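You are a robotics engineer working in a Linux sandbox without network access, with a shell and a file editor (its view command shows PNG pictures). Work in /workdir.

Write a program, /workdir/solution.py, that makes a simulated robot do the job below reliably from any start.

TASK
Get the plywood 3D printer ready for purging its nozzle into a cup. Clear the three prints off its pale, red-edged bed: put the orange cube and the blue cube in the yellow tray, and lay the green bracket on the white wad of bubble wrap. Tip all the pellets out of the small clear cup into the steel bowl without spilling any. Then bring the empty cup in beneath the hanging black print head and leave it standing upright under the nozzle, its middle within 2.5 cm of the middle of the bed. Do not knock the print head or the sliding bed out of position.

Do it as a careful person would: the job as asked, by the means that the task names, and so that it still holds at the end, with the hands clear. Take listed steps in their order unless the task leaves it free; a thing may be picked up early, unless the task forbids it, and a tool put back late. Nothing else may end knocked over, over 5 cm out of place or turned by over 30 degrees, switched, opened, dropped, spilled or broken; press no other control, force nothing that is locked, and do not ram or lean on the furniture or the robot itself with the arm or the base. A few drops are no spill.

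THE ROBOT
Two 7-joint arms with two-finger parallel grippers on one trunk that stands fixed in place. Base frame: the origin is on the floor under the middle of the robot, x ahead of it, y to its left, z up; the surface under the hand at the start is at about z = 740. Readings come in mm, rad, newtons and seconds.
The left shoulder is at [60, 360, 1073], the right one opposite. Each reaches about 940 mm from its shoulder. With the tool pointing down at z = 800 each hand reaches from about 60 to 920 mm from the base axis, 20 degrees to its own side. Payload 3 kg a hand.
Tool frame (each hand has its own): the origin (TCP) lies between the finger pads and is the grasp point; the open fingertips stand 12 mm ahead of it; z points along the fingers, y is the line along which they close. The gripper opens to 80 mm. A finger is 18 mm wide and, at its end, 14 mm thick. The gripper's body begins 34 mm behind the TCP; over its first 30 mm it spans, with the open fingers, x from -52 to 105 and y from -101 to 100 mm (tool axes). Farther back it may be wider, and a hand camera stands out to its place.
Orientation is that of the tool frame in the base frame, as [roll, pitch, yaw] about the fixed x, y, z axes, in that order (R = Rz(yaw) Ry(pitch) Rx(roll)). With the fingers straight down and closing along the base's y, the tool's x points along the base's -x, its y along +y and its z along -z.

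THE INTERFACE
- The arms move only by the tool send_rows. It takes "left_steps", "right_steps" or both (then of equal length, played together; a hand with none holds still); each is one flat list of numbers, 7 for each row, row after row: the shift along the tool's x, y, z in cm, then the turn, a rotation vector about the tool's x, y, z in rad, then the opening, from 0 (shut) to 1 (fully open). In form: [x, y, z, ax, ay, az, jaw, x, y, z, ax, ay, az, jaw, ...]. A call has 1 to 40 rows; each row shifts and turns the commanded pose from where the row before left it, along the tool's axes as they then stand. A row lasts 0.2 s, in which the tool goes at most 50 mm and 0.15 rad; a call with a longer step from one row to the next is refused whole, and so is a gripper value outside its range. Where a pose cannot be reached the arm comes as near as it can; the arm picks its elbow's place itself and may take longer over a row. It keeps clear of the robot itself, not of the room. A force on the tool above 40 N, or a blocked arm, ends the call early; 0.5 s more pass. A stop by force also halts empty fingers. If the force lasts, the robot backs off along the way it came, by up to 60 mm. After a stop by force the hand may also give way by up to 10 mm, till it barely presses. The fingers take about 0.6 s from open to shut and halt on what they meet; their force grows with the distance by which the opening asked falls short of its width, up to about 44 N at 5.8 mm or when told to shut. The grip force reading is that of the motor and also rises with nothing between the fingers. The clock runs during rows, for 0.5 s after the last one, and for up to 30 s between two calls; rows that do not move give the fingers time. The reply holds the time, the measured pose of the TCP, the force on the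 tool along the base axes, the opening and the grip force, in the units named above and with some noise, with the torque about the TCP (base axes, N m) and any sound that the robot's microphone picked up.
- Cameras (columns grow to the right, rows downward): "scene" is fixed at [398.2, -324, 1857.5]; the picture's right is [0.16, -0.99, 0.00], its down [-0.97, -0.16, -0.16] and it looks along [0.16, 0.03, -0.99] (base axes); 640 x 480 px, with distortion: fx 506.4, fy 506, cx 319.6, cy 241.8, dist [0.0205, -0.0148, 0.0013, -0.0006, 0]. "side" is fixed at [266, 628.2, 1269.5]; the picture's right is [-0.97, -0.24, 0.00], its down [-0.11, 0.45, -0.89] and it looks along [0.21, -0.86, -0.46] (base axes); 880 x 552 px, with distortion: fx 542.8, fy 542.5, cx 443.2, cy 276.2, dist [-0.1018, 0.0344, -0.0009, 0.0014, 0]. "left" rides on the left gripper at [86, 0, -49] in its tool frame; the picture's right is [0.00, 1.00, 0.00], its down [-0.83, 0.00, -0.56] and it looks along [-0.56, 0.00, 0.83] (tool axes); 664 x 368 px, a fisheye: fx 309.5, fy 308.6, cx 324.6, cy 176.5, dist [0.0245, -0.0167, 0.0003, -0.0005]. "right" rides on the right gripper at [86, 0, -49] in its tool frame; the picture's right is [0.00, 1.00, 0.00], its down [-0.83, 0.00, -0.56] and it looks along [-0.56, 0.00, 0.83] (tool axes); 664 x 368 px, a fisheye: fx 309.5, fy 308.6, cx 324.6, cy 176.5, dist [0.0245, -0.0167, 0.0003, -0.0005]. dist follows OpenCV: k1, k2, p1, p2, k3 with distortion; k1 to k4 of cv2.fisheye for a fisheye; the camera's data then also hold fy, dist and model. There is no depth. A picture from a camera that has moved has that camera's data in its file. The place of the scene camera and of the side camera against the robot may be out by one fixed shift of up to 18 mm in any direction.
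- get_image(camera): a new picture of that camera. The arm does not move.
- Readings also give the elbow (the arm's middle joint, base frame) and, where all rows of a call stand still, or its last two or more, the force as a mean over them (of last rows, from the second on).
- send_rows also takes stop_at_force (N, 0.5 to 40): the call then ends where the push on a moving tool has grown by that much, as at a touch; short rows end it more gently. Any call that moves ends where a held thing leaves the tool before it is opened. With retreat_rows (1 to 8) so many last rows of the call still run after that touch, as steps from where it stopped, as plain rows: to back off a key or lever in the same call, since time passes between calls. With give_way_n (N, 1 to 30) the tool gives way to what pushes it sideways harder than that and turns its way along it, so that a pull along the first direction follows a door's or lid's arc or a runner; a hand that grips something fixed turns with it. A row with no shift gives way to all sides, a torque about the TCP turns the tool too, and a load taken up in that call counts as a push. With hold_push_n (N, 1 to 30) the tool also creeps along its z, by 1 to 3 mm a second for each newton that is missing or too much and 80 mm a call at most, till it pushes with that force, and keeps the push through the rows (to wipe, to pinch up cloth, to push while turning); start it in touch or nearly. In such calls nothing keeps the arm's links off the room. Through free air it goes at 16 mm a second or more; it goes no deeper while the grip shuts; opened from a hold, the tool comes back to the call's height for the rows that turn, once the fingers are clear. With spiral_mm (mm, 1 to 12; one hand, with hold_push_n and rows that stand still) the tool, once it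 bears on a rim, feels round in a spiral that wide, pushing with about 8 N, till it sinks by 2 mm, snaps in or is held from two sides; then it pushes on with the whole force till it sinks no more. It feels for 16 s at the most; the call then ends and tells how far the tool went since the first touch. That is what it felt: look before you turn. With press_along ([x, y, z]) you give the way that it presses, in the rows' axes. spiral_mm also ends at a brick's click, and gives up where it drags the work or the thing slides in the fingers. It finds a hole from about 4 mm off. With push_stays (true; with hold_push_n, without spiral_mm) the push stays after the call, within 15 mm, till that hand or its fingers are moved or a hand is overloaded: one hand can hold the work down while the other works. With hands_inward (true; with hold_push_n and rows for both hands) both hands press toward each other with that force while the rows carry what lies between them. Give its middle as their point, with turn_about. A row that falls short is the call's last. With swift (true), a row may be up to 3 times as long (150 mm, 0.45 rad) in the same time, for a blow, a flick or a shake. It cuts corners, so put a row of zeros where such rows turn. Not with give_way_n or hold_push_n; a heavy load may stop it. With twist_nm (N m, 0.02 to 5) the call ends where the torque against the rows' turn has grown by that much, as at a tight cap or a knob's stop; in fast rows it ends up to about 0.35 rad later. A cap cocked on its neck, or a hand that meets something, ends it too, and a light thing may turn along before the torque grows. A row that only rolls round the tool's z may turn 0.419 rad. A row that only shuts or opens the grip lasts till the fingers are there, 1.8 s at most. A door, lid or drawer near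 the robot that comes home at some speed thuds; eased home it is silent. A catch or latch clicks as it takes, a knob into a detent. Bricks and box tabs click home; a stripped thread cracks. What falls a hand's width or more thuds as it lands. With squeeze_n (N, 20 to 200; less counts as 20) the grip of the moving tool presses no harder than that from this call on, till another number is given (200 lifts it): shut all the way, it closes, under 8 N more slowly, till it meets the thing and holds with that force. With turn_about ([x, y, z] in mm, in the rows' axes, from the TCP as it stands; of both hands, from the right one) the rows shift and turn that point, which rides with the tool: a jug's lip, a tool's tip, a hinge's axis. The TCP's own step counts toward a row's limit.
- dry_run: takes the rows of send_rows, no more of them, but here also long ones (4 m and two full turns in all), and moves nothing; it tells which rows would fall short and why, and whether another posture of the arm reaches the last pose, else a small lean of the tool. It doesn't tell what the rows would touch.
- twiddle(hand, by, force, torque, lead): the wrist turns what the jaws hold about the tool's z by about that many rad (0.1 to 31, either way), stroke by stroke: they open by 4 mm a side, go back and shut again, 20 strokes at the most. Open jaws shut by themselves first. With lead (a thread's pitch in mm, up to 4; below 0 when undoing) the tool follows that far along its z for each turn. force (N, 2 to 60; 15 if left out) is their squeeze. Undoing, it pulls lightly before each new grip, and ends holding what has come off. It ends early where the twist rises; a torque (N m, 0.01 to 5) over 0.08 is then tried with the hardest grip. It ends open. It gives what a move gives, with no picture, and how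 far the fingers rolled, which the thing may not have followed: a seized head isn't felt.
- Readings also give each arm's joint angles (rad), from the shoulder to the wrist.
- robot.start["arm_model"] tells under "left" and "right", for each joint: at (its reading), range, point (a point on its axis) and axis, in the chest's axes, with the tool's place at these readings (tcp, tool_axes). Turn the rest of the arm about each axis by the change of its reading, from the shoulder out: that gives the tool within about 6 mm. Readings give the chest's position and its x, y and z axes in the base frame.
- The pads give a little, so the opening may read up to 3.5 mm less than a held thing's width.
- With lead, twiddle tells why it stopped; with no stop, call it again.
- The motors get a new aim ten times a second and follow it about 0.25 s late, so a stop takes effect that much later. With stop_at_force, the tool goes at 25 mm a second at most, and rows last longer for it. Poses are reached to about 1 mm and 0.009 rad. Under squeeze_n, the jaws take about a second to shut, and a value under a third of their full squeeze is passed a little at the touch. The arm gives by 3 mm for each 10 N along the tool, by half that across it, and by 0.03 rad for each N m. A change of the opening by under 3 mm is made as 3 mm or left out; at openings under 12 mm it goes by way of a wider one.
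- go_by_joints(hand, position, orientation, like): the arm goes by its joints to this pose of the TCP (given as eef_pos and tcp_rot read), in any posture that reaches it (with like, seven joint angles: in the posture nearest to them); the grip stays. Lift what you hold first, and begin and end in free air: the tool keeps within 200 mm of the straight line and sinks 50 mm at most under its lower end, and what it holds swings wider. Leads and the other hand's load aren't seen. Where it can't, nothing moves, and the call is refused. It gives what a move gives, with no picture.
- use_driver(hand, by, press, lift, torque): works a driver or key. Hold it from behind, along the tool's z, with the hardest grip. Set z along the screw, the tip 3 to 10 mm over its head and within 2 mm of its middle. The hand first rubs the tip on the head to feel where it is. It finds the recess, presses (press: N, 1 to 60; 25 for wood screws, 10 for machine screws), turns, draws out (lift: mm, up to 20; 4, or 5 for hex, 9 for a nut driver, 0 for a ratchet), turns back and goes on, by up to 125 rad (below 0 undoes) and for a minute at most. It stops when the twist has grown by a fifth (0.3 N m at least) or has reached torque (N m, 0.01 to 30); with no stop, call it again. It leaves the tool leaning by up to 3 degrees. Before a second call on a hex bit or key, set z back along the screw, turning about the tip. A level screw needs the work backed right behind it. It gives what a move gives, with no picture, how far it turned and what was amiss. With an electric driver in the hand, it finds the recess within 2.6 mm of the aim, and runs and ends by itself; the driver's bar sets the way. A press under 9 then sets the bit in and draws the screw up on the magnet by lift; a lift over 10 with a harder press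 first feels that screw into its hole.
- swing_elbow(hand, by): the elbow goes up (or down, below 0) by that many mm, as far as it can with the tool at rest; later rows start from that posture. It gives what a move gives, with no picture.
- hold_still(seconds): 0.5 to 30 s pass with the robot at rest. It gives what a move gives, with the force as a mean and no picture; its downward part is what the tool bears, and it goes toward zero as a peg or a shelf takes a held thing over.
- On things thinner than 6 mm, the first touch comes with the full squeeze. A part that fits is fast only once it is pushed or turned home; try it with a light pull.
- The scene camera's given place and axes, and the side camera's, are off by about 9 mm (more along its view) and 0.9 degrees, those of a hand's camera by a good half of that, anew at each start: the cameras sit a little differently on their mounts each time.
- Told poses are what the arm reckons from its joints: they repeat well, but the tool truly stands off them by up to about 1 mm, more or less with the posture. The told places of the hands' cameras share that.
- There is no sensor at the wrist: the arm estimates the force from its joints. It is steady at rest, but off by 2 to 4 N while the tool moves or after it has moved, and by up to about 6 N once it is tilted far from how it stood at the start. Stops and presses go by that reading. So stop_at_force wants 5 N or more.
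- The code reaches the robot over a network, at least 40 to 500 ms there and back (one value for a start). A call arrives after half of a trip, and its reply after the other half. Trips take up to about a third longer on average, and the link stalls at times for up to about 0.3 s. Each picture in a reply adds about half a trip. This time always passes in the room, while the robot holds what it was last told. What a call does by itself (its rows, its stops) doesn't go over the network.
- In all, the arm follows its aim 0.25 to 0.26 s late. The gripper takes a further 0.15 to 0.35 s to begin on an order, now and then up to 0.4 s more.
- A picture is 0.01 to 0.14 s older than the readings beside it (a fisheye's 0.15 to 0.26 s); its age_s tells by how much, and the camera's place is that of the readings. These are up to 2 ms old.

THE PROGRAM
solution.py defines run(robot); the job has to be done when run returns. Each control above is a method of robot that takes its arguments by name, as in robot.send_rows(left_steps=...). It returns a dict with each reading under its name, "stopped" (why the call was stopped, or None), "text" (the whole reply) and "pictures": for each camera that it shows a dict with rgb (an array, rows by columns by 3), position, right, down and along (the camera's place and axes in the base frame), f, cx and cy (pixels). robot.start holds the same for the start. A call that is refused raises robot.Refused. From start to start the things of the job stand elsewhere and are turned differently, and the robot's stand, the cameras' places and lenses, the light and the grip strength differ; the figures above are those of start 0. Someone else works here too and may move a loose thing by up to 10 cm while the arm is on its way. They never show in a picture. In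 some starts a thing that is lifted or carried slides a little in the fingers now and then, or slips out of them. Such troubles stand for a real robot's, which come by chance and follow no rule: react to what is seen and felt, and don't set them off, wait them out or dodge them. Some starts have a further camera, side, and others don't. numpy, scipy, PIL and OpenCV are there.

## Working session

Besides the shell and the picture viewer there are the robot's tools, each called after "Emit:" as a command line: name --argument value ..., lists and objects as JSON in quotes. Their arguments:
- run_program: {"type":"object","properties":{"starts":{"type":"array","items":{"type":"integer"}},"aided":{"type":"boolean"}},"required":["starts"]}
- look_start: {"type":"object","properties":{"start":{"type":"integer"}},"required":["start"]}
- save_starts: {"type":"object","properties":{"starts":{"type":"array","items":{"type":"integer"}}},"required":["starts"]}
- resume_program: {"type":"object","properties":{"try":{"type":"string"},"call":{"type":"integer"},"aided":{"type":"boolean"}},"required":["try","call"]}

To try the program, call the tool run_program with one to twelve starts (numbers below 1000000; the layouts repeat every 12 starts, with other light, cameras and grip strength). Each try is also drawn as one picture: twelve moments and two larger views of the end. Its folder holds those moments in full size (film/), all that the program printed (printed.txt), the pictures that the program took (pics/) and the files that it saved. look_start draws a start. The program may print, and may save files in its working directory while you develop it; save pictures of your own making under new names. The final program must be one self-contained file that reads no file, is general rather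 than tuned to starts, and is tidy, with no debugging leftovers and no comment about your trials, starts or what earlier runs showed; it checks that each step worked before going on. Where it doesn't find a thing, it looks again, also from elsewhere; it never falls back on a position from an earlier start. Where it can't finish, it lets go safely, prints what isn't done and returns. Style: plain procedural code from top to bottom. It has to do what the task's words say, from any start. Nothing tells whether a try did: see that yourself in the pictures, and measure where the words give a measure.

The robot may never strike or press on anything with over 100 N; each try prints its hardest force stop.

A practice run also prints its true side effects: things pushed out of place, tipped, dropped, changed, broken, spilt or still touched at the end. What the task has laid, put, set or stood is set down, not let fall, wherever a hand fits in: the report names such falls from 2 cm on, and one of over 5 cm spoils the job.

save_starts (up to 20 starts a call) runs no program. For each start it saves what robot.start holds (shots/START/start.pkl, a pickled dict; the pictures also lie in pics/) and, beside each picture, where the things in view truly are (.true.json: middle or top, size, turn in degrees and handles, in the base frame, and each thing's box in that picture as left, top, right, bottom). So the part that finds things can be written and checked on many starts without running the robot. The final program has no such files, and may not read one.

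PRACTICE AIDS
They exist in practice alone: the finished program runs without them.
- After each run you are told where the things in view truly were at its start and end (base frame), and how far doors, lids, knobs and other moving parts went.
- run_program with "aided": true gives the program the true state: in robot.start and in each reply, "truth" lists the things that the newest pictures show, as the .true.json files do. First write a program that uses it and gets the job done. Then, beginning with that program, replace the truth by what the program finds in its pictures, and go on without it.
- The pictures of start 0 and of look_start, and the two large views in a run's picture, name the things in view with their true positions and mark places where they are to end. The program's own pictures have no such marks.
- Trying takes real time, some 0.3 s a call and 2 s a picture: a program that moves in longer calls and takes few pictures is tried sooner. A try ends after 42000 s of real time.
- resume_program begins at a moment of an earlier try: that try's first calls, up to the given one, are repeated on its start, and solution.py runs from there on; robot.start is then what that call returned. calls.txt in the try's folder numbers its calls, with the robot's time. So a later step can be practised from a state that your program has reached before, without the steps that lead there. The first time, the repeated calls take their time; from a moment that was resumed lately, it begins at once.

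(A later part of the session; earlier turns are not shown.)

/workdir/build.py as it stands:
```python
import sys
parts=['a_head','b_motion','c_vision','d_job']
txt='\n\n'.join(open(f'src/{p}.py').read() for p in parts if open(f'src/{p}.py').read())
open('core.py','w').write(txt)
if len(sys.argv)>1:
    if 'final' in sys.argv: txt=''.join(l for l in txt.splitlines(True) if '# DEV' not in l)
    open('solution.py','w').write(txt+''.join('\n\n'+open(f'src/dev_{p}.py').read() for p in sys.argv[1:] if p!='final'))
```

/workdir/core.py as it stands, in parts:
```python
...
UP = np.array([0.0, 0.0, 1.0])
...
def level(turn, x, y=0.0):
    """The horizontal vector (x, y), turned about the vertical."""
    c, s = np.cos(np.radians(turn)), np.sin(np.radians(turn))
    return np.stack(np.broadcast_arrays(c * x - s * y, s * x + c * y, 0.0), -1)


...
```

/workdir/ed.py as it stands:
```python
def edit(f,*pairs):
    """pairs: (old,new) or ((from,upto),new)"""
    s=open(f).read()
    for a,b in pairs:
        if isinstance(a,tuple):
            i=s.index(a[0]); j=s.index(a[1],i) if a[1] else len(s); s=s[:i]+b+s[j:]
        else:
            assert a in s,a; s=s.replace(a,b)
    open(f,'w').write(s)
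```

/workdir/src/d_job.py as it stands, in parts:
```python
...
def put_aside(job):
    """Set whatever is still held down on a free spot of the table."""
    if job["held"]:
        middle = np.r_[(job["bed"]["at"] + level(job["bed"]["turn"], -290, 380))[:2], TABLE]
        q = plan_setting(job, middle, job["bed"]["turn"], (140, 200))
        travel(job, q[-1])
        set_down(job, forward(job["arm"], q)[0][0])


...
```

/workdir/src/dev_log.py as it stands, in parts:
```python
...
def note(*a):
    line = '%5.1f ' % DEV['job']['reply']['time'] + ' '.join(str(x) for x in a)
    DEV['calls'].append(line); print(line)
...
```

Emit:
run_program --starts '[3,7,5,1]' --aided true

```text
start 3: the program ran to its end; ended at 97 s after 57 calls; force stops 0; side effects: cube is still touched; picture: runs/010_start3/film.png
truly, at the start (base frame, mm): test cube middle [739.0, -486.0, 827.0], turned 166.0 degrees; kitting tray floor top [470.0, 130.0, 743.0], turned 0.0 degrees; test cube middle [705.0, -569.0, 827.0], turned -29.0 degrees; printed bracket middle [772.0, -422.0, 832.0], turned -89.0 degrees; wad of bubble wrap middle [337.0, -484.0, 775.0], turned -98.0 degrees; pellet cup middle [414.0, -223.0, 780.0], turned 16.0 degrees; sorting bowl middle [427.0, -78.0, 763.0], turned 151.0 degrees; plywood printer bed middle [745.0, -455.0, 804.0], slid to 60.0 (shut -60.0, open 60.0); bike load selector dial middle [236.0, -591.0, 1100.0], turned to 0.0 degrees (shut 0.0, open 120.0); small carton middle [471.0, -362.0, 782.0], turned -90.0 degrees; bike desk middle [128.0, -750.0, 1136.0], slid to -0.0 (shut 0.0, open 100.0); plywood printer print head middle [726.0, -455.0, 1132.0], slid to 0.0 (shut -120.0, open 120.0); tape roll middle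 [436.0, -628.0, 752.0], turned -90.0 degrees; ear muffs middle [535.0, -623.0, 809.0], turned -20.0 degrees; filament feed tube middle [536.0, -779.0, 1250.0]; plywood printer gantry middle [759.0, -460.0, 1130.0], slid to 240.0 (shut 0.0, open 250.0)
truly, at the end (base frame, mm): test cube middle [755.0, -422.0, 880.0], turned 179.0 degrees; kitting tray floor top [470.0, 130.0, 743.0], turned 0.0 degrees; test cube middle [705.0, -569.0, 827.0], turned -29.0 degrees; printed bracket middle [776.0, -422.0, 832.0], turned -92.0 degrees; wad of bubble wrap middle [337.0, -484.0, 775.0], turned -98.0 degrees; pellet cup middle [414.0, -223.0, 780.0], turned 16.0 degrees; sorting bowl middle [427.0, -78.0, 763.0], turned 151.0 degrees; plywood printer bed middle [745.0, -455.0, 804.0], slid to 60.0 (shut -60.0, open 60.0); plywood printer power switch middle [789.0, -283.0, 1034.0], turned to -0.0 degrees (shut 0.0, open 50.0); plywood printer gantry middle [759.0, -460.0, 1130.0], slid to 240.0 (shut 0.0, open 250.0); plywood printer print head middle [726.0, -455.0, 1132.0], slid to 0.0 (shut -120.0, open 120.0); small carton middle [471.0, -362.0, 782.0], turned -90.0 degrees; ear muffs middle [535.0, -623.0, 809.0], turned -20.0 degrees; tape roll middle [436.0, -628.0, 752.0], turned -90.0 degrees
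truly, parts that move: plywood printer bed slides from -60 (shut) to 60 (open) mm: 60 at the start, 60 to 60 on the way, 60 at the end; bike load selector dial turns from 0 (shut) to 120 (open) degrees: 0 at the start, 0 to 0 on the way, 0 at the end; bike desk slides from 0 (shut) to 100 (open) mm: -0 at the start, -0 to -0 on the way, -0 at the end; plywood printer print head slides from -120 (shut) to 120 (open) mm: 0 at the start, 0 to 0 on the way, 0 at the end; plywood printer gantry slides from 0 (shut) to 250 (open) mm: 240 at the start, 240 to 240 on the way, 240 at the end; plywood printer power switch turns from 0 (shut) to 50 (open) degrees: -0 at the start, -0 to -0 on the way, -0 at the end; enclosure left door turns from 0 (shut) to 120 (open) degrees: 41 at the start, 41 to 41 on the way, 41 at the end
      #15 saw bracket [ 34.  32. 812.] -89  fit 0.92/1.00 err [4. 2. 0.] -0
 35.5 bed [ 744.9 -454.6  812. ] 0.1 [-3.2  3.3 -6.9 -0.5  0.1  0.1]
mode 0
TIP: the arm has no room there.
 89.4 in hand orange cube off [ 4.1 -7.2 -5.2] tilt 25/57
 89.4 #55 send_rows stopped in row 8 (right hand): the force on the tool changed by as much as was asked; the commanded pose now lies on the row's line, as far along as the tool got [768.5, -421.5, 862.2] [-0.9, 1.2, -2.4] 30.0 {}
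TIP: the fingers met something.
Clearing the orange cube: the arm has no room there.
Clearing the orange cube: the arm has no room there.
Clearing the orange cube: the arm has no room there.
Clearing the orange cube: the arm has no room there.
Clearing the orange cube: the arm has no room there.
Letting go: the arm has no room there.
Letting go: the arm has no room there.
Letting go: the arm has no room there.
Letting go: the arm has no room there.
Letting go: the arm has no room there.
Letting go: the arm has no room there.
Done.
cpu 36

start 7: the program ran to its end; ended at 164 s after 100 calls; force stops 0; side effects: cube tipped; cube is still touched; picture: runs/010_start7/film.png
truly, at the start (base frame, mm): test cube middle [736.0, -517.0, 827.0], turned 89.0 degrees; kitting tray floor top [471.0, 156.0, 743.0], turned 14.0 degrees; test cube middle [787.0, -460.0, 827.0], turned -37.0 degrees; printed bracket middle [759.0, -295.0, 832.0], turned -60.0 degrees; wad of bubble wrap middle [337.0, -434.0, 775.0], turned -98.0 degrees; pellet cup middle [378.0, -221.0, 780.0], turned 113.0 degrees; sorting bowl middle [419.0, -32.0, 763.0], turned 81.0 degrees; plywood printer bed middle [745.0, -405.0, 804.0], slid to 60.0 (shut -60.0, open 60.0); bike load selector dial middle [236.0, -541.0, 1100.0], turned to 0.0 degrees (shut 0.0, open 120.0); small carton middle [471.0, -312.0, 782.0], turned -90.0 degrees; bike desk middle [128.0, -700.0, 1136.0], slid to -0.0 (shut 0.0, open 100.0); plywood printer print head middle [726.0, -405.0, 1132.0], slid to 0.0 (shut -120.0, open 120.0); tape roll middle [436.0, -578.0, 752.0], turned -90.0 degrees; ear muffs middle [535.0, -573.0, 809.0], turned -20.0 degrees; plywood printer gantry middle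 [759.0, -410.0, 1130.0], slid to 240.0 (shut 0.0, open 250.0); used glove middle [296.0, -614.0, 746.0], turned 110.0 degrees
truly, at the end (base frame, mm): test cube middle [757.0, -296.0, 893.0], turned -57.0 degrees; kitting tray floor top [471.0, 156.0, 743.0], turned 14.0 degrees; test cube middle [787.0, -460.0, 827.0], turned -37.0 degrees; printed bracket middle [759.0, -295.0, 832.0], turned -60.0 degrees; wad of bubble wrap middle [337.0, -434.0, 775.0], turned -98.0 degrees; pellet cup middle [378.0, -221.0, 780.0], turned 113.0 degrees; sorting bowl middle [419.0, -32.0, 763.0], turned 81.0 degrees; plywood printer bed middle [745.0, -405.0, 804.0], slid to 60.0 (shut -60.0, open 60.0); plywood printer gantry middle [759.0, -410.0, 1130.0], slid to 240.0 (shut 0.0, open 250.0); plywood printer print head middle [726.0, -405.0, 1132.0], slid to 0.0 (shut -120.0, open 120.0); small carton middle [471.0, -312.0, 782.0], turned -90.0 degrees; ear muffs middle [535.0, -573.0, 809.0], turned -20.0 degrees; camping carton middle [845.0, 70.0, 849.0], turned -90.0 degrees; packed sleeping bag middle [885.0, 50.0, 1103.0], turned -90.0 degrees; tape roll middle [436.0, -578.0, 752.0], turned -90.0 degrees
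truly, parts that move: plywood printer bed slides from -60 (shut) to 60 (open) mm: 60 at the start, 60 to 60 on the way, 60 at the end; bike load selector dial turns from 0 (shut) to 120 (open) degrees: 0 at the start, 0 to 0 on the way, 0 at the end; bike desk slides from 0 (shut) to 100 (open) mm: -0 at the start, -0 to -0 on the way, -0 at the end; plywood printer print head slides from -120 (shut) to 120 (open) mm: 0 at the start, 0 to 0 on the way, 0 at the end; plywood printer gantry slides from 0 (shut) to 250 (open) mm: 240 at the start, 240 to 240 on the way, 240 at the end; plywood printer power switch turns from 0 (shut) to 50 (open) degrees: -0 at the start, -0 to -0 on the way, -0 at the end; enclosure left door turns from 0 (shut) to 120 (open) degrees: 41 at the start, 41 to 41 on the way, 41 at the end
 33.5 bed [ 745.8 -403.   812. ] 0.3 [ 1.5  3.4 -6.4  0.   0.2 -0.2]
mode 1
TIP: the arm has no room there.
 78.4 in hand orange cube off [-10.5   2.3  -4.9] tilt 83/139
 86.8 in hand orange cube off [-10.5   1.4  -5. ] tilt 75/131
 99.4 in hand orange cube off [-10.5   2.6  -5.1] tilt 86/142
105.6 in hand orange cube off [-10.6   2.   -4.2] tilt 72/127
115.1 in hand orange cube off [-10.5   2.   -4.6] tilt 87/143
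129.1 in hand orange cube off [-8.5  1.6 -3.7] tilt 68/123
145.8 in hand orange cube off [-10.9   2.7  -5. ] tilt 85/140
153.1 in hand orange cube off [-10.3   1.6  -4. ] tilt 77/132
164.2 in hand orange cube off [-11.    2.5  -5.1] tilt 87/142
TIP: the place of the bracket stays unsure.
Clearing the orange cube: the arm has no room there.
Clearing the orange cube: the arm has no room there.
Clearing the orange cube: the arm has no room there.
Clearing the orange cube: the arm has no room there.
Clearing the orange cube: the arm has no room there.
Letting go: the arm has no room there.
Letting go: the arm has no room there.
Letting go: the arm has no room there.
Letting go: the arm has no room there.
Letting go: the arm has no room there.
Letting go: the arm has no room there.
Done.
cpu 61

start 5: the program ran to its end; ended at 139 s after 90 calls; force stops 0; side effects: cube tipped; cube is still touched; picture: runs/010_start5/film.png
truly, at the start (base frame, mm): test cube middle [749.0, -365.0, 827.0], turned 0.0 degrees; kitting tray floor top [470.0, 180.0, 743.0], turned 0.0 degrees; test cube middle [800.0, -443.0, 827.0], turned -2.0 degrees; printed bracket middle [691.0, -397.0, 832.0], turned -155.0 degrees; wad of bubble wrap middle [337.0, -434.0, 775.0], turned -98.0 degrees; pellet cup middle [464.0, -140.0, 780.0], turned -107.0 degrees; sorting bowl middle [379.0, 23.0, 763.0], turned -166.0 degrees; plywood printer bed middle [745.0, -405.0, 804.0], slid to 60.0 (shut -60.0, open 60.0); bike load selector dial middle [236.0, -541.0, 1100.0], turned to 0.0 degrees (shut 0.0, open 120.0); kitting tray middle [470.0, 180.0, 755.0], turned 0.0 degrees; small carton middle [471.0, -312.0, 782.0], turned -90.0 degrees; plywood printer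 print head middle [726.0, -405.0, 1132.0], slid to 0.0 (shut -120.0, open 120.0); bike desk middle [128.0, -700.0, 1136.0], slid to -0.0 (shut 0.0, open 100.0); plywood printer power switch middle [789.0, -233.0, 1034.0], turned to -0.0 degrees (shut 0.0, open 50.0); plywood printer gantry middle [759.0, -410.0, 1130.0], slid to 240.0 (shut 0.0, open 250.0); filament feed tube middle [536.0, -729.0, 1250.0]
truly, at the end (base frame, mm): test cube middle [693.0, -405.0, 879.0], turned 117.0 degrees; kitting tray floor top [470.0, 180.0, 743.0], turned 0.0 degrees; test cube middle [800.0, -443.0, 827.0], turned -2.0 degrees; printed bracket middle [691.0, -397.0, 832.0], turned -155.0 degrees; wad of bubble wrap middle [337.0, -434.0, 775.0], turned -98.0 degrees; pellet cup middle [464.0, -140.0, 780.0], turned -107.0 degrees; sorting bowl middle [379.0, 23.0, 763.0], turned -166.0 degrees; plywood printer bed middle [745.0, -405.0, 804.0], slid to 60.0 (shut -60.0, open 60.0); plywood printer power switch middle [789.0, -233.0, 1034.0], turned to -0.0 degrees (shut 0.0, open 50.0); ear muffs middle [535.0, -573.0, 809.0], turned -20.0 degrees; plywood printer print head middle [726.0, -405.0, 1132.0], slid to 0.0 (shut -120.0, open 120.0); small carton middle [471.0, -312.0, 782.0], turned -90.0 degrees; plywood printer gantry middle [759.0, -410.0, 1130.0], slid to 240.0 (shut 0.0, open 250.0); tape roll middle [436.0, -578.0, 752.0], turned -90.0 degrees; plywood printer home button middle [795.0, -545.0, 1237.0], slid to -0.0 (shut 0.0, open 3.0); used glove middle [410.0, -665.0, 749.0], turned 140.0 degrees
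truly, parts that move: plywood printer bed slides from -60 (shut) to 60 (open) mm: 60 at the start, 60 to 60 on the way, 60 at the end; bike load selector dial turns from 0 (shut) to 120 (open) degrees: 0 at the start, 0 to 0 on the way, 0 at the end; plywood printer print head slides from -120 (shut) to 120 (open) mm: 0 at the start, 0 to 0 on the way, 0 at the end; bike desk slides from 0 (shut) to 100 (open) mm: -0 at the start, -0 to -0 on the way, -0 at the end; plywood printer power switch turns from 0 (shut) to 50 (open) degrees: -0 at the start, -0 to -0 on the way, -0 at the end; plywood printer gantry slides from 0 (shut) to 250 (open) mm: 240 at the start, 240 to 240 on the way, 240 at the end; plywood printer home button slides from 0 (shut) to 3 (open) mm: -0 at the start, -0 to -0 on the way, -0 at the end
      #14 saw orange cube [ 12.  44. 812.] -179  fit 0.85/1.00 err [ 4.  3. -0.] 1
      #14 saw blue cube [ 63. -34. 812.] -93  fit 0.95/1.00 err [ 4.  3. -0.] -1
 33.1 bed [ 744.1 -405.2  812. ] -0.0 [-3.3  4.7 -3.3 -0.2  0.5  0.2]
mode 2
TIP: the arm has no room there.
 76.7 in hand orange cube off [-3.3 -9.2 -6.7] tilt 54/71
 83.8 in hand orange cube off [-3.2 -9.5 -6.4] tilt 77/81
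 91.3 in hand orange cube off [-3.  -9.2 -7.2] tilt 55/73
 98.5 in hand orange cube off [-3.8 -8.9 -7.2] tilt 74/80
108.0 in hand orange cube off [-4.1 -8.9 -7.5] tilt 55/73
116.4 in hand orange cube off [-3.7 -8.7 -7. ] tilt 60/70
123.9 in hand orange cube off [-3.3 -9.2 -7.2] tilt 56/73
129.3 in hand orange cube off [-3.1 -8.8 -7.5] tilt 55/67
139.1 in hand orange cube off [-3.3 -9.  -7. ] tilt 57/75
TIP: the place of the bracket stays unsure.
Clearing the orange cube: the arm has no room there.
Clearing the orange cube: the arm has no room there.
Clearing the orange cube: the arm has no room there.
Clearing the orange cube: the arm has no room there.
Clearing the orange cube: the arm has no room there.
Letting go: the arm has no room there.
Letting go: the arm has no room there.
Letting go: the arm has no room there.
Letting go: the arm has no room there.
Letting go: the arm has no room there.
Letting go: the arm has no room there.
Done.
cpu 55

start 1: the program ran to its end; ended at 121 s after 69 calls; force stops 0; side effects: cube tipped; bracket is still touched; picture: runs/010_start1/film.png
truly, at the start (base frame, mm): test cube middle [581.0, -491.0, 827.0], turned 76.0 degrees; kitting tray floor top [319.0, 118.0, 743.0], turned -161.0 degrees; test cube middle [619.0, -387.0, 827.0], turned -43.0 degrees; printed bracket middle [764.0, -413.0, 832.0], turned 88.0 degrees; wad of bubble wrap middle [301.0, -406.0, 775.0], turned -88.0 degrees; pellet cup middle [258.0, -209.0, 780.0], turned -103.0 degrees; sorting bowl middle [332.0, -84.0, 763.0], turned -6.0 degrees; plywood printer bed middle [695.0, -455.0, 804.0], slid to 60.0 (shut -60.0, open 60.0); bike load selector dial middle [186.0, -591.0, 1100.0], turned to 0.0 degrees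 (shut 0.0, open 120.0); small carton middle [421.0, -362.0, 782.0], turned -90.0 degrees; bike desk middle [78.0, -750.0, 1136.0], slid to -0.0 (shut 0.0, open 100.0); plywood printer power switch middle [739.0, -283.0, 1034.0], turned to -0.0 degrees (shut 0.0, open 50.0); plywood printer print head middle [676.0, -455.0, 1132.0], slid to 0.0 (shut -120.0, open 120.0); kitting tray middle [319.0, 118.0, 755.0], turned -161.0 degrees; packed sleeping bag middle [835.0, 0.0, 1103.0], turned -90.0 degrees; plywood printer gantry middle [709.0, -460.0, 1130.0], slid to 240.0 (shut 0.0, open 250.0)
truly, at the end (base frame, mm): test cube middle [639.0, -467.0, 827.0], turned -39.0 degrees; kitting tray floor top [319.0, 118.0, 743.0], turned -161.0 degrees; test cube middle [619.0, -387.0, 827.0], turned -43.0 degrees; printed bracket middle [753.0, -410.0, 882.0], turned 97.0 degrees; wad of bubble wrap middle [301.0, -406.0, 775.0], turned -88.0 degrees; pellet cup middle [258.0, -209.0, 780.0], turned -103.0 degrees; sorting bowl middle [332.0, -84.0, 763.0], turned -6.0 degrees; plywood printer bed middle [695.0, -455.0, 804.0], slid to 60.0 (shut -60.0, open 60.0); plywood printer power switch middle [739.0, -283.0, 1034.0], turned to -0.0 degrees (shut 0.0, open 50.0); plywood printer gantry middle [709.0, -460.0, 1130.0], slid to 240.0 (shut 0.0, open 250.0); plywood printer print head middle [676.0, -455.0, 1132.0], slid to 0.0 (shut -120.0, open 120.0); small carton middle [421.0, -362.0, 782.0], turned -90.0 degrees; ear muffs middle [485.0, -623.0, 809.0], turned -20.0 degrees; plywood printer home button middle [745.0, -595.0, 1237.0], slid to -0.0 (shut 0.0, open 3.0); tape roll middle [386.0, -628.0, 752.0], turned -90.0 degrees; camping carton middle [795.0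, 20.0, 849.0], turned -90.0 degrees
truly, parts that move: plywood printer bed slides from -60 (shut) to 60 (open) mm: 60 at the start, 60 to 60 on the way, 60 at the end; bike load selector dial turns from 0 (shut) to 120 (open) degrees: 0 at the start, 0 to 0 on the way, 0 at the end; bike desk slides from 0 (shut) to 100 (open) mm: -0 at the start, -0 to -0 on the way, -0 at the end; plywood printer power switch turns from 0 (shut) to 50 (open) degrees: -0 at the start, -0 to -0 on the way, -0 at the end; plywood printer print head slides from -120 (shut) to 120 (open) mm: 0 at the start, 0 to 0 on the way, 0 at the end; plywood printer gantry slides from 0 (shut) to 250 (open) mm: 240 at the start, 240 to 240 on the way, 240 at the end; plywood printer home button slides from 0 (shut) to 3 (open) mm: -0 at the start, -0 to -0 on the way, -0 at the end; bike desk clamp knob turns from 0 (shut) to 180 (open) degrees: 180 at the start, 180 to 180 on the way, 180 at the end
 31.2 bed [ 695.  -454.4  812. ] 0.5 [-0.5 -1.5  2.6  0.2  0.4 -0.4]
mode 3
 99.7 lies orange cube [639.0, -467.0, 827.0] 90
TIP: the arm has no room there.
Clearing the orange cube: the arm has no room there.
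Clearing the orange cube: the arm has no room there.
Clearing the orange cube: the arm has no room there.
Clearing the orange cube: the arm has no room there.
Clearing the orange cube: the arm has no room there.
Letting go: the arm has no room there.
Letting go: the arm has no room there.
Letting go: the arm has no room there.
Letting go: the arm has no room there.
Letting go: the arm has no room there.
Letting go: the arm has no room there.
Done.
cpu 41
```

```bash
cd /workdir; python3 - <<'E'
from ed import edit
edit('src/d_job.py',('(140, 200))','(140, 200), 60)'))
E
cat > src/dev_tip.py <<'E'
true_sides, true_roll, true_pick, ROLLS = sides_to_raise, plan_roll, pick, {}
def mode(job): return int(abs(job['robot'].start['right_eef_pos'][0]) * 10) % 4
def tipping(job, name): return ROLLS.get(name, 0) < {'orange cube': 1 - mode(job) % 2, 'blue cube': (0, 1, 0, 2)[mode(job)], 'bracket': 1}[name]
def sides_to_raise(job, name):
    if not tipping(job, name): return true_sides(job, name)
    turn = job['things'][name]['turn']
    if ROLLS.get(name): return [-true_sides(job, name)[0]]
    return [level(turn - 90 + 90 * mode(job), 1)] if name == 'bracket' else list(level(turn + np.arange(0, 360, 90), 1))
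def plan_roll(job, name, side):
    th = job['things'][name]
    if name == 'bracket' and tipping(job, name) and mode(job):
        job['things'][name] = dict(th, at=th['at'] + (26 * side if mode(job) == 2 else level(th['turn'], 0, 20) + 13 * side + UP * 20))
    try: return true_roll(job, name, side)
    finally: job['things'][name] = th
def pick(job, name, side=None):
    true_pick(job, name, side); note('picked', name, 'plain' if side is None else 'roll', 'TIP' * tipping(job, name), job['width'])
    if side is not None: ROLLS[name] = ROLLS.get(name, 0) + 1
def pour(job): raise SystemExit
plain_steps = do_steps
def do_steps(job):
    try: plain_steps(job)
    except SystemExit: pass
def undone(job): return []
E
python3 build.py log tip
```

```text
(no output)
```

Emit:
run_program --starts '[3,7,5,11]' --aided true

```text
start 3: the program ran to its end; ended at 478 s after 259 calls; force stops 0; side effects: none; picture: runs/011_start3/film.png
truly, at the start (base frame, mm): test cube middle [739.0, -486.0, 827.0], turned 166.0 degrees; kitting tray floor top [470.0, 130.0, 743.0], turned 0.0 degrees; test cube middle [705.0, -569.0, 827.0], turned -29.0 degrees; printed bracket middle [772.0, -422.0, 832.0], turned -89.0 degrees; wad of bubble wrap middle [337.0, -484.0, 775.0], turned -98.0 degrees; pellet cup middle [414.0, -223.0, 780.0], turned 16.0 degrees; sorting bowl middle [427.0, -78.0, 763.0], turned 151.0 degrees; plywood printer bed middle [745.0, -455.0, 804.0], slid to 60.0 (shut -60.0, open 60.0); bike load selector dial middle [236.0, -591.0, 1100.0], turned to 0.0 degrees (shut 0.0, open 120.0); small carton middle [471.0, -362.0, 782.0], turned -90.0 degrees; bike desk middle [128.0, -750.0, 1136.0], slid to -0.0 (shut 0.0,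 open 100.0); plywood printer print head middle [726.0, -455.0, 1132.0], slid to 0.0 (shut -120.0, open 120.0); tape roll middle [436.0, -628.0, 752.0], turned -90.0 degrees; ear muffs middle [535.0, -623.0, 809.0], turned -20.0 degrees; filament feed tube middle [536.0, -779.0, 1250.0]; plywood printer gantry middle [759.0, -460.0, 1130.0], slid to 240.0 (shut 0.0, open 250.0)
truly, at the end (base frame, mm): test cube middle [468.0, 135.0, 759.0], turned 107.0 degrees; kitting tray floor top [470.0, 130.0, 743.0], turned 0.0 degrees; test cube middle [521.0, 130.0, 759.0], turned 5.0 degrees; printed bracket middle [341.0, -480.0, 827.0], turned 92.0 degrees; wad of bubble wrap middle [337.0, -484.0, 775.0], turned -98.0 degrees; pellet cup middle [414.0, -223.0, 780.0], turned 16.0 degrees; sorting bowl middle [427.0, -78.0, 763.0], turned 151.0 degrees; plywood printer bed middle [745.0, -455.0, 804.0], slid to 60.0 (shut -60.0, open 60.0); small carton middle [471.0, -362.0, 782.0], turned -90.0 degrees; plywood printer power switch middle [789.0, -283.0, 1034.0], turned to -0.0 degrees (shut 0.0, open 50.0); plywood printer print head middle [726.0, -455.0, 1132.0], slid to 0.0 (shut -120.0, open 120.0); plywood printer gantry middle [759.0, -460.0, 1130.0], slid to 240.0 (shut 0.0, open 250.0)
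truly, parts that move: plywood printer bed slides from -60 (shut) to 60 (open) mm: 60 at the start, 60 to 60 on the way, 60 at the end; bike load selector dial turns from 0 (shut) to 120 (open) degrees: 0 at the start, 0 to 0 on the way, 0 at the end; bike desk slides from 0 (shut) to 100 (open) mm: -0 at the start, -0 to -0 on the way, -0 at the end; plywood printer print head slides from -120 (shut) to 120 (open) mm: 0 at the start, 0 to 0 on the way, 0 at the end; plywood printer gantry slides from 0 (shut) to 250 (open) mm: 240 at the start, 240 to 240 on the way, 240 at the end; plywood printer power switch turns from 0 (shut) to 50 (open) degrees: -0 at the start, -0 to -0 on the way, -0 at the end; enclosure left door turns from 0 (shut) to 120 (open) degrees: 41 at the start, 41 to 41 on the way, 41 at the end; bike desk clamp knob turns from 0 (shut) to 180 (open) degrees: 180 at the start, 180 to 180 on the way, 180 at the end
      #14 saw bracket [ 33.  33. 812.] -90  fit 0.92/1.00 err [ 4.  2. -0.] -1
 36.5 bed [ 745.2 -454.9  812. ] -0.0 [-3.2  3.4 -6.9 -0.5  0.1  0.2]
 83.6 picked orange cube roll TIP 30.0
102.6 lies orange cube [676.0, -451.0, 827.0] 90
102.6 sides orange cube [[-1.0, -0.1, 0.0]] [30 30 30] true tilt 90
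122.4 picked orange cube roll  30.0
138.9 lies orange cube [677.0, -432.0, 827.0] 0
167.3 picked orange cube plain  30.0
167.3 88 dev elbow 19 wrist 29 [0.38, 0.35, -0.34, 2.14, -0.11, 0.56, -1.34] [0.339, 0.394, -0.358, 2.108, -0.113, 0.545, -1.587]
167.3 #88 go_by_joints stopped (right hand): the held thing left the tool; the commanded pose is now the measured one [664.1, -384.2, 892.7] [-0.6, -0.6, 0.6] 0.0 {}
Clearing the orange cube: the orange cube slipped out of the fingers.
175.4 lies orange cube [705.0, -367.0, 827.0] 90
      #92 saw orange cube [-40.  88. 812.] 174  fit 0.97/1.00 err [-0.  1.  0.] 0
175.4 sides orange cube [[-1.0, 0.1, 0.0]] [30 30 30] true tilt 90
195.8 #102 send_rows stopped in row 7 (right hand): the held thing left the tool; the commanded pose is now the measured one [701.6, -365.8, 877.7] [-0.2, -0.8, -1.8] 0.0 {}
Righting the orange cube: the orange cube slipped out of the fingers.
206.6 lies orange cube [701.0, -367.0, 827.0] 90
      #109 saw orange cube [-44.  88. 812.] 174  fit 0.97/1.00 err [-0.  0. -0.] 0
224.6 sides orange cube [[-1.0, 0.1, 0.0]] [30 30 30] true tilt 90
241.5 picked orange cube roll  30.0
245.7 128 dev elbow 58 wrist 36 [0.91, 0.71, -0.96, 2.12, -0.78, 0.44, -1.11] [0.791, 0.527, -0.782, 2.206, -0.581, 0.386, -0.798]
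245.7 #128 go_by_joints stopped (right hand): the held thing left the tool; the commanded pose is now the measured one [649.6, -387.1, 870.1] [-2.2, 0.1, -0.3] 0.0 {}
Righting the orange cube: the orange cube slipped out of the fingers.
253.7 lies orange cube [685.0, -377.0, 827.0] 0
      #133 saw orange cube [-61.  77. 812.] -99  fit 0.97/1.00 err [-0. -0. -0.] 0
273.8 picked orange cube plain  30.0
295.8 lies orange cube [468.0, 135.0, 759.0] 0
317.5 picked blue cube plain  30.0
341.5 lies blue cube [521.0, 130.0, 759.0] 0
369.4 picked bracket roll TIP 30.0
392.0 lies bracket [672.0, -464.0, 834.0] 90
392.0 sides bracket [[-1.0, -0.2, 0.0]] [30. 40. 44.] true tilt 90
406.7 picked bracket roll  30.0
423.0 lies bracket [674.0, -461.0, 832.0] 0
442.3 picked bracket plain  30.0
463.4 lies bracket [341.0, -480.0, 827.0] 6
Done.
cpu 107

start 7: the program ran to its end; ended at 772 s after 430 calls; force stops 0; side effects: none; picture: runs/011_start7/film.png
truly, at the start (base frame, mm): test cube middle [736.0, -517.0, 827.0], turned 89.0 degrees; kitting tray floor top [471.0, 156.0, 743.0], turned 14.0 degrees; test cube middle [787.0, -460.0, 827.0], turned -37.0 degrees; printed bracket middle [759.0, -295.0, 832.0], turned -60.0 degrees; wad of bubble wrap middle [337.0, -434.0, 775.0], turned -98.0 degrees; pellet cup middle [378.0, -221.0, 780.0], turned 113.0 degrees; sorting bowl middle [419.0, -32.0, 763.0], turned 81.0 degrees; plywood printer bed middle [745.0, -405.0, 804.0], slid to 60.0 (shut -60.0, open 60.0); bike load selector dial middle [236.0, -541.0, 1100.0], turned to 0.0 degrees (shut 0.0, open 120.0); small carton middle [471.0, -312.0, 782.0], turned -90.0 degrees; bike desk middle [128.0, -700.0, 1136.0], slid to -0.0 (shut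 0.0, open 100.0); plywood printer print head middle [726.0, -405.0, 1132.0], slid to 0.0 (shut -120.0, open 120.0); tape roll middle [436.0, -578.0, 752.0], turned -90.0 degrees; ear muffs middle [535.0, -573.0, 809.0], turned -20.0 degrees; plywood printer gantry middle [759.0, -410.0, 1130.0], slid to 240.0 (shut 0.0, open 250.0); used glove middle [296.0, -614.0, 746.0], turned 110.0 degrees
truly, at the end (base frame, mm): test cube middle [482.0, 162.0, 759.0], turned 17.0 degrees; kitting tray floor top [471.0, 156.0, 743.0], turned 14.0 degrees; test cube middle [432.0, 149.0, 759.0], turned 42.0 degrees; printed bracket middle [324.0, -428.0, 826.0], turned -88.0 degrees; wad of bubble wrap middle [337.0, -434.0, 775.0], turned -98.0 degrees; pellet cup middle [378.0, -221.0, 780.0], turned 113.0 degrees; sorting bowl middle [419.0, -32.0, 763.0], turned 81.0 degrees; plywood printer bed middle [753.0, -405.0, 804.0], slid to 52.0 (shut -60.0, open 60.0); small carton middle [471.0, -312.0, 782.0], turned -90.0 degrees; plywood printer print head middle [726.0, -405.0, 1132.0], slid to 0.0 (shut -120.0, open 120.0); plywood printer gantry middle [759.0, -410.0, 1130.0], slid to 240.0 (shut 0.0, open 250.0); kitting tray middle [471.0, 156.0, 755.0], turned 14.0 degrees
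truly, parts that move: plywood printer bed slides from -60 (shut) to 60 (open) mm: 60 at the start, 52 to 60 on the way, 52 at the end; bike load selector dial turns from 0 (shut) to 120 (open) degrees: 0 at the start, 0 to 0 on the way, 0 at the end; bike desk slides from 0 (shut) to 100 (open) mm: -0 at the start, -0 to -0 on the way, -0 at the end; plywood printer print head slides from -120 (shut) to 120 (open) mm: 0 at the start, 0 to 0 on the way, 0 at the end; plywood printer gantry slides from 0 (shut) to 250 (open) mm: 240 at the start, 240 to 240 on the way, 240 at the end; plywood printer power switch turns from 0 (shut) to 50 (open) degrees: -0 at the start, -0 to -0 on the way, -0 at the end; enclosure left door turns from 0 (shut) to 120 (open) degrees: 41 at the start, 41 to 41 on the way, 41 at the end; bike desk clamp knob turns from 0 (shut) to 180 (open) degrees: 180 at the start, 180 to 180 on the way, 180 at the end
.
315.0 lies blue cube [700.0, -364.0, 827.0] 90
      #182 saw blue cube [-44.  40. 812.] -164  fit 1.02/1.00 err [2. 1. 0.] -13
343.2 sides blue cube [[0.3, -1.0, 0.0]] [30 30 30] true tilt 90
367.9 picked blue cube plain  30.0
383.2 lies blue cube [668.0, -400.0, 827.0] 90
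406.9 sides blue cube [[-0.9, -0.3, 0.0]] [30 30 30] true tilt 90
426.0 picked blue cube roll  30.0
442.7 lies blue cube [675.0, -388.0, 827.0] 0
467.7 #260 send_rows stopped in row 7 (right hand): the held thing left the tool; the commanded pose is now the measured one [673.7, -381.4, 881.1] [0.1, -1.3, -1.2] 0.0 {}
Clearing the blue cube: the blue cube slipped out of the fingers.
482.9 lies blue cube [656.0, -387.0, 827.0] 0
      #270 saw blue cube [-90.  18. 812.] 98  fit 1.01/1.00 err [0. 2. 0.] 1
505.8 picked blue cube plain  29.0
515.9 in hand blue cube off [ 2.9 -0.5 17.1] tilt 2/1
515.9 #290 send_rows stopped in row 9 (right hand): the force on the tool changed by as much as was asked; the commanded pose now lies on the row's line, as far along as the tool got [434.8, 147.0, 781.3] [1.1, -0.7, 1.2] 29.0 {}
Clearing the blue cube: something is in the way.
528.1 in hand blue cube off [ 4.  -1.3 16.8] tilt 1/1
531.9 #299 send_rows stopped in row 3 (right hand): the force on the tool changed by as much as was asked; the commanded pose now lies on the row's line, as far along as the tool got [430.4, 149.3, 781.0] [2.3, -0.9, 1.5] 29.0 {}
537.4 lies blue cube [432.0, 149.0, 759.0] 0
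      #303 saw blue cube [-312.  555.  743.] -138  fit 1.00/1.00 err [ 2.  3. -1.] -0
564.7 picked bracket plain TIP 29.5
584.4 lies bracket [676.0, -401.0, 832.0] 0
602.5 #338 send_rows stopped in row 6 (right hand): the held thing left the tool; the commanded pose is now the measured one [677.8, -419.0, 890.6] [2.8, -1.0, 0.0] 0.0 {}
Righting the bracket: the bracket slipped out of the fingers.
614.7 lies bracket [679.0, -402.0, 832.0] 0
      #345 saw bracket [-66.   3. 812.] -177  fit 1.00/1.00 err [1. 2. 0.] -0
632.0 picked bracket plain TIP 30.2
643.5 lies bracket [670.0, -385.0, 832.0] 0
663.6 picked bracket roll TIP 4.5
679.4 lies bracket [676.0, -387.0, 827.0] 90
679.4 sides bracket [[-0.5, 0.9, 0.0]] [40. 44. 30.] true tilt 90
699.7 picked bracket roll  44.0
715.4 lies bracket [677.0, -416.0, 832.0] 0
715.4 MOVED bed [745.0, -405.0, 804.0] None -> [753.0, -405.0, 804.0] None None tcp [ 673. -412.  882.]
733.0 picked bracket plain  30.0
756.8 lies bracket [324.0, -428.0, 826.0] 6
Done.
cpu 161

start 5: the program ran to its end; ended at 439 s after 239 calls; force stops 0; side effects: none; picture: runs/011_start5/film.png
truly, at the start (base frame, mm): test cube middle [749.0, -365.0, 827.0], turned 0.0 degrees; kitting tray floor top [470.0, 180.0, 743.0], turned 0.0 degrees; test cube middle [800.0, -443.0, 827.0], turned -2.0 degrees; printed bracket middle [691.0, -397.0, 832.0], turned -155.0 degrees; wad of bubble wrap middle [337.0, -434.0, 775.0], turned -98.0 degrees; pellet cup middle [464.0, -140.0, 780.0], turned -107.0 degrees; sorting bowl middle [379.0, 23.0, 763.0], turned -166.0 degrees; plywood printer bed middle [745.0, -405.0, 804.0], slid to 60.0 (shut -60.0, open 60.0); bike load selector dial middle [236.0, -541.0, 1100.0],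 turned to 0.0 degrees (shut 0.0, open 120.0); kitting tray middle [470.0, 180.0, 755.0], turned 0.0 degrees; small carton middle [471.0, -312.0, 782.0], turned -90.0 degrees; plywood printer print head middle [726.0, -405.0, 1132.0], slid to 0.0 (shut -120.0, open 120.0); bike desk middle [128.0, -700.0, 1136.0], slid to -0.0 (shut 0.0, open 100.0); plywood printer power switch middle [789.0, -233.0, 1034.0], turned to -0.0 degrees (shut 0.0, open 50.0); plywood printer gantry middle [759.0, -410.0, 1130.0], slid to 240.0 (shut 0.0, open 250.0); filament feed tube middle [536.0, -729.0, 1250.0]
truly, at the end (base frame, mm): test cube middle [462.0, 182.0, 759.0], turned 41.0 degrees; kitting tray floor top [470.0, 180.0, 743.0], turned 0.0 degrees; test cube middle [520.0, 188.0, 759.0], turned -38.0 degrees; printed bracket middle [327.0, -433.0, 826.0], turned -83.0 degrees; wad of bubble wrap middle [337.0, -434.0, 775.0], turned -98.0 degrees; pellet cup middle [464.0, -140.0, 780.0], turned -107.0 degrees; sorting bowl middle [379.0, 23.0, 763.0], turned -166.0 degrees; plywood printer bed middle [745.0, -405.0, 804.0], slid to 59.7 (shut -60.0, open 60.0); small carton middle [471.0, -312.0, 782.0], turned -90.0 degrees; plywood printer power switch middle [789.0, -233.0, 1034.0], turned to -0.0 degrees (shut 0.0, open 50.0); plywood printer print head middle [726.0, -405.0, 1132.0], slid to 0.0 (shut -120.0, open 120.0); plywood printer gantry middle [759.0, -410.0, 1130.0], slid to 240.0 (shut 0.0, open 250.0); bike load selector dial middle [236.0, -541.0, 1100.0], turned to 0.0 degrees (shut 0.0, open 120.0)
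truly, parts that move: plywood printer bed slides from -60 (shut) to 60 (open) mm: 60 at the start, 59.7 to 60 on the way, 59.7 at the end; bike load selector dial turns from 0 (shut) to 120 (open) degrees: 0 at the start, 0 to 0 on the way, 0 at the end; plywood printer print head slides from -120 (shut) to 120 (open) mm: 0 at the start, 0 to 0 on the way, 0 at the end; bike desk slides from 0 (shut) to 100 (open) mm: -0 at the start, -0 to -0 on the way, -0 at the end; plywood printer power switch turns from 0 (shut) to 50 (open) degrees: -0 at the start, -0 to -0 on the way, -0 at the end; plywood printer gantry slides from 0 (shut) to 250 (open) mm: 240 at the start, 240 to 240 on the way, 240 at the end; plywood printer home button slides from 0 (shut) to 3 (open) mm: -0 at the start, -0 to -0 on the way, -0 at the end; enclosure left door turns from 0 (shut) to 120 (open) degrees: 41 at the start, 41 to 41 on the way, 41 at the end
      #14 saw orange cube [ 13.  43. 812.] 91  fit 0.87/1.00 err [ 4.  3. -0.] 1
 33.9 bed [ 744.4 -405.1  812. ] -0.0 [-3.2  4.1 -3.3 -0.2  0.5  0.2]
 61.5 MOVED orange cube [749.0, -365.0, 827.0] 0.0 -> [756.0, -311.0, 827.0] 0.0 0 tcp [ 744. -364.  885.]
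      #38 saw orange cube [ 10.  95. 812.] -179  fit 0.90/1.00 err [-1.  1. -0.] 1
 78.8 picked orange cube roll TIP 30.2
 93.9 lies orange cube [673.0, -341.0, 827.0] 90
155.3 sides orange cube [[-0.5, 0.9, 0.0]] [30 30 30] true tilt 90
175.2 picked orange cube roll  29.9
191.6 lies orange cube [677.0, -341.0, 827.0] 0
211.0 picked orange cube plain  29.9
237.4 lies orange cube [462.0, 182.0, 759.0] 0
260.0 picked blue cube plain  29.9
284.2 lies blue cube [520.0, 188.0, 759.0] 0
309.0 picked bracket plain TIP 29.9
325.5 lies bracket [665.0, -329.0, 832.0] 0
339.5 picked bracket roll TIP 29.9
347.7 #186 send_rows stopped in row 7 (right hand): the force on the tool changed by as much as was asked; the commanded pose now lies on the row's line, as far along as the tool got [683.2, -410.2, 849.4] [-1.5, -0.7, 2.6] 29.9 {}
354.2 lies bracket [680.0, -406.0, 816.0] 138
      #190 saw bracket [-66.  -0. 812.] -142 [30. 59. 33.] fit 0.98/1.00 err [-2.  1. 26.] -0
354.2 sides bracket [[-0.6, 0.8, 0.0]] [30. 59. 33.] true tilt 138
      #198 saw bracket [-66.   0. 812.] -143 [30. 59. 33.] fit 0.77/1.00 err [-1.  1. 26.] -1
374.2 picked bracket roll  29.9
385.0 #209 send_rows stopped in row 8 (right hand): the force on the tool changed by as much as was asked; the commanded pose now lies on the row's line, as far along as the tool got [678.8, -409.3, 833.9] [-1.2, -0.7, 1.3] 29.9 {}
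391.2 lies bracket [683.0, -416.0, 832.0] 0
      #213 saw bracket [-62. -11. 812.] 36  fit 0.98/1.00 err [-1.  0. -0.] -0
407.5 picked bracket plain  29.9
427.8 lies bracket [327.0, -433.0, 826.0] 6
Done.
cpu 114

start 11: the program ran to its end; ended at 549 s after 293 calls; force stops 0; side effects: none; picture: runs/011_start11/film.png
truly, at the start (base frame, mm): test cube middle [663.0, -473.0, 827.0], turned 67.0 degrees; kitting tray floor top [397.0, 147.0, 743.0], turned -174.0 degrees; test cube middle [676.0, -549.0, 827.0], turned 124.0 degrees; printed bracket middle [578.0, -509.0, 832.0], turned -95.0 degrees; wad of bubble wrap middle [287.0, -484.0, 775.0], turned -98.0 degrees; pellet cup middle [349.0, -216.0, 780.0], turned -105.0 degrees; sorting bowl middle [406.0, -38.0, 763.0], turned -128.0 degrees; plywood printer bed middle [695.0, -455.0, 804.0], slid to 60.0 (shut -60.0, open 60.0); plywood printer print head middle [676.0, -455.0, 1132.0], slid to 0.0 (shut -120.0, open 120.0); plywood printer gantry middle [709.0, -460.0, 1130.0], slid to 240.0 (shut 0.0, open 250.0); bike load selector dial middle [186.0, -591.0, 1100.0], turned to 0.0 degrees (shut 0.0, open 120.0); filament feed tube middle [486.0, -779.0, 1250.0]; plywood printer home button middle [745.0, -595.0, 1237.0], slid to -0.0 (shut 0.0, open 3.0); packed sleeping bag middle [835.0, 0.0, 1103.0], turned -90.0 degrees; plywood printer power switch middle [739.0, -283.0, 1034.0], turned to -0.0 degrees (shut 0.0, open 50.0); ear muffs middle [485.0, -623.0, 809.0], turned -20.0 degrees
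truly, at the end (base frame, mm): test cube middle [397.0, 149.0, 759.0], turned -12.0 degrees; kitting tray floor top [397.0, 147.0, 743.0], turned -174.0 degrees; test cube middle [344.0, 140.0, 759.0], turned -83.0 degrees; printed bracket middle [292.0, -472.0, 827.0], turned 101.0 degrees; wad of bubble wrap middle [287.0, -484.0, 775.0], turned -98.0 degrees; pellet cup middle [349.0, -216.0, 780.0], turned -105.0 degrees; sorting bowl middle [406.0, -38.0, 763.0], turned -128.0 degrees; plywood printer bed middle [695.0, -455.0, 804.0], slid to 60.0 (shut -60.0, open 60.0); small carton middle [421.0, -362.0, 782.0], turned -90.0 degrees; plywood printer power switch middle [739.0, -283.0, 1034.0], turned to -0.0 degrees (shut 0.0, open 50.0); plywood printer print head middle [676.0, -455.0, 1132.0], slid to 0.0 (shut -120.0, open 120.0); plywood printer gantry middle [709.0, -460.0, 1130.0], slid to 240.0 (shut 0.0, open 250.0)
truly, parts that move: plywood printer bed slides from -60 (shut) to 60 (open) mm: 60 at the start, 60 to 60 on the way, 60 at the end; plywood printer print head slides from -120 (shut) to 120 (open) mm: 0 at the start, 0 to 0 on the way, 0 at the end; plywood printer gantry slides from 0 (shut) to 250 (open) mm: 240 at the start, 240 to 240 on the way, 240 at the end; bike load selector dial turns from 0 (shut) to 120 (open) degrees: 0 at the start, 0 to 0 on the way, 0 at the end; plywood printer home button slides from 0 (shut) to 3 (open) mm: -0 at the start, -0 to -0 on the way, -0 at the end; plywood printer power switch turns from 0 (shut) to 50 (open) degrees: -0 at the start, -0 to -0 on the way, -0 at the end; enclosure left door turns from 0 (shut) to 120 (open) degrees: 41 at the start, 41 to 41 on the way, 41 at the end;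 bike desk clamp knob turns from 0 (shut) to 180 (open) degrees: 180 at the start, 180 to 180 on the way, 180 at the end
      #14 saw orange cube [-46.  -2. 795.] -113  fit 0.97/1.00 err [ -7.   4. -17.] -0
      #14 saw blue cube [-36. -75. 812.] -56  fit 0.83/1.00 err [-9.  7. -0.] -0
      #22 saw orange cube [-32. -17. 812.] -113  fit 0.97/1.00 err [-2.  0. -0.] 0
 34.7 bed [ 693.8 -454.6  812. ] 0.2 [  2.8  -3.  -13.2   0.3   1.   -0.4]
      #28 saw tray [-299.  602.  740.] -174  fit 0.88/1.00 err [-2.  1.  0.] 0
      #28 saw bowl [-290.  416.  740.] 19  fit 0.93/1.00 err [-2. -1.  0.] 0
 65.4 picked orange cube plain  30.1
 92.7 lies orange cube [397.0, 149.0, 759.0] 0
120.8 picked blue cube roll TIP 30.0
137.5 lies blue cube [621.0, -433.0, 827.0] 90
137.5 sides blue cube [[-0.7, 0.7, 0.0]] [30 30 30] true tilt 90
156.4 picked blue cube plain TIP 30.1
172.7 lies blue cube [611.0, -372.0, 827.0] 90
172.7 sides blue cube [[0.7, -0.7, 0.0]] [30 30 30] true tilt 90
196.1 picked blue cube roll TIP 30.0
259.1 sides blue cube [[0.9, 0.4, 0.0], [0.4, -0.9, 0.0], [-0.9, -0.4, 0.0], [-0.4, 0.9, 0.0]] [30 30 30] true tilt 90
278.8 picked blue cube roll  30.0
292.9 lies blue cube [622.0, -456.0, 827.0] 90
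342.4 sides blue cube [[0.1, -1.0, 0.0]] [30 30 30] true tilt 90
366.3 picked blue cube roll  30.0
381.8 lies blue cube [632.0, -449.0, 827.0] 0
401.4 picked blue cube plain  30.0
425.9 lies blue cube [344.0, 140.0, 759.0] 0
446.0 picked bracket roll TIP 5.0
462.4 lies bracket [622.0, -430.0, 827.0] 90
462.4 sides bracket [[-0.3, 0.9, 0.0]] [44. 40. 30.] true tilt 90
475.7 picked bracket roll  44.0
491.6 lies bracket [627.0, -468.0, 832.0] 0
509.9 picked bracket plain  30.0
535.5 lies bracket [292.0, -472.0, 827.0] 6
Done.
cpu 136
```

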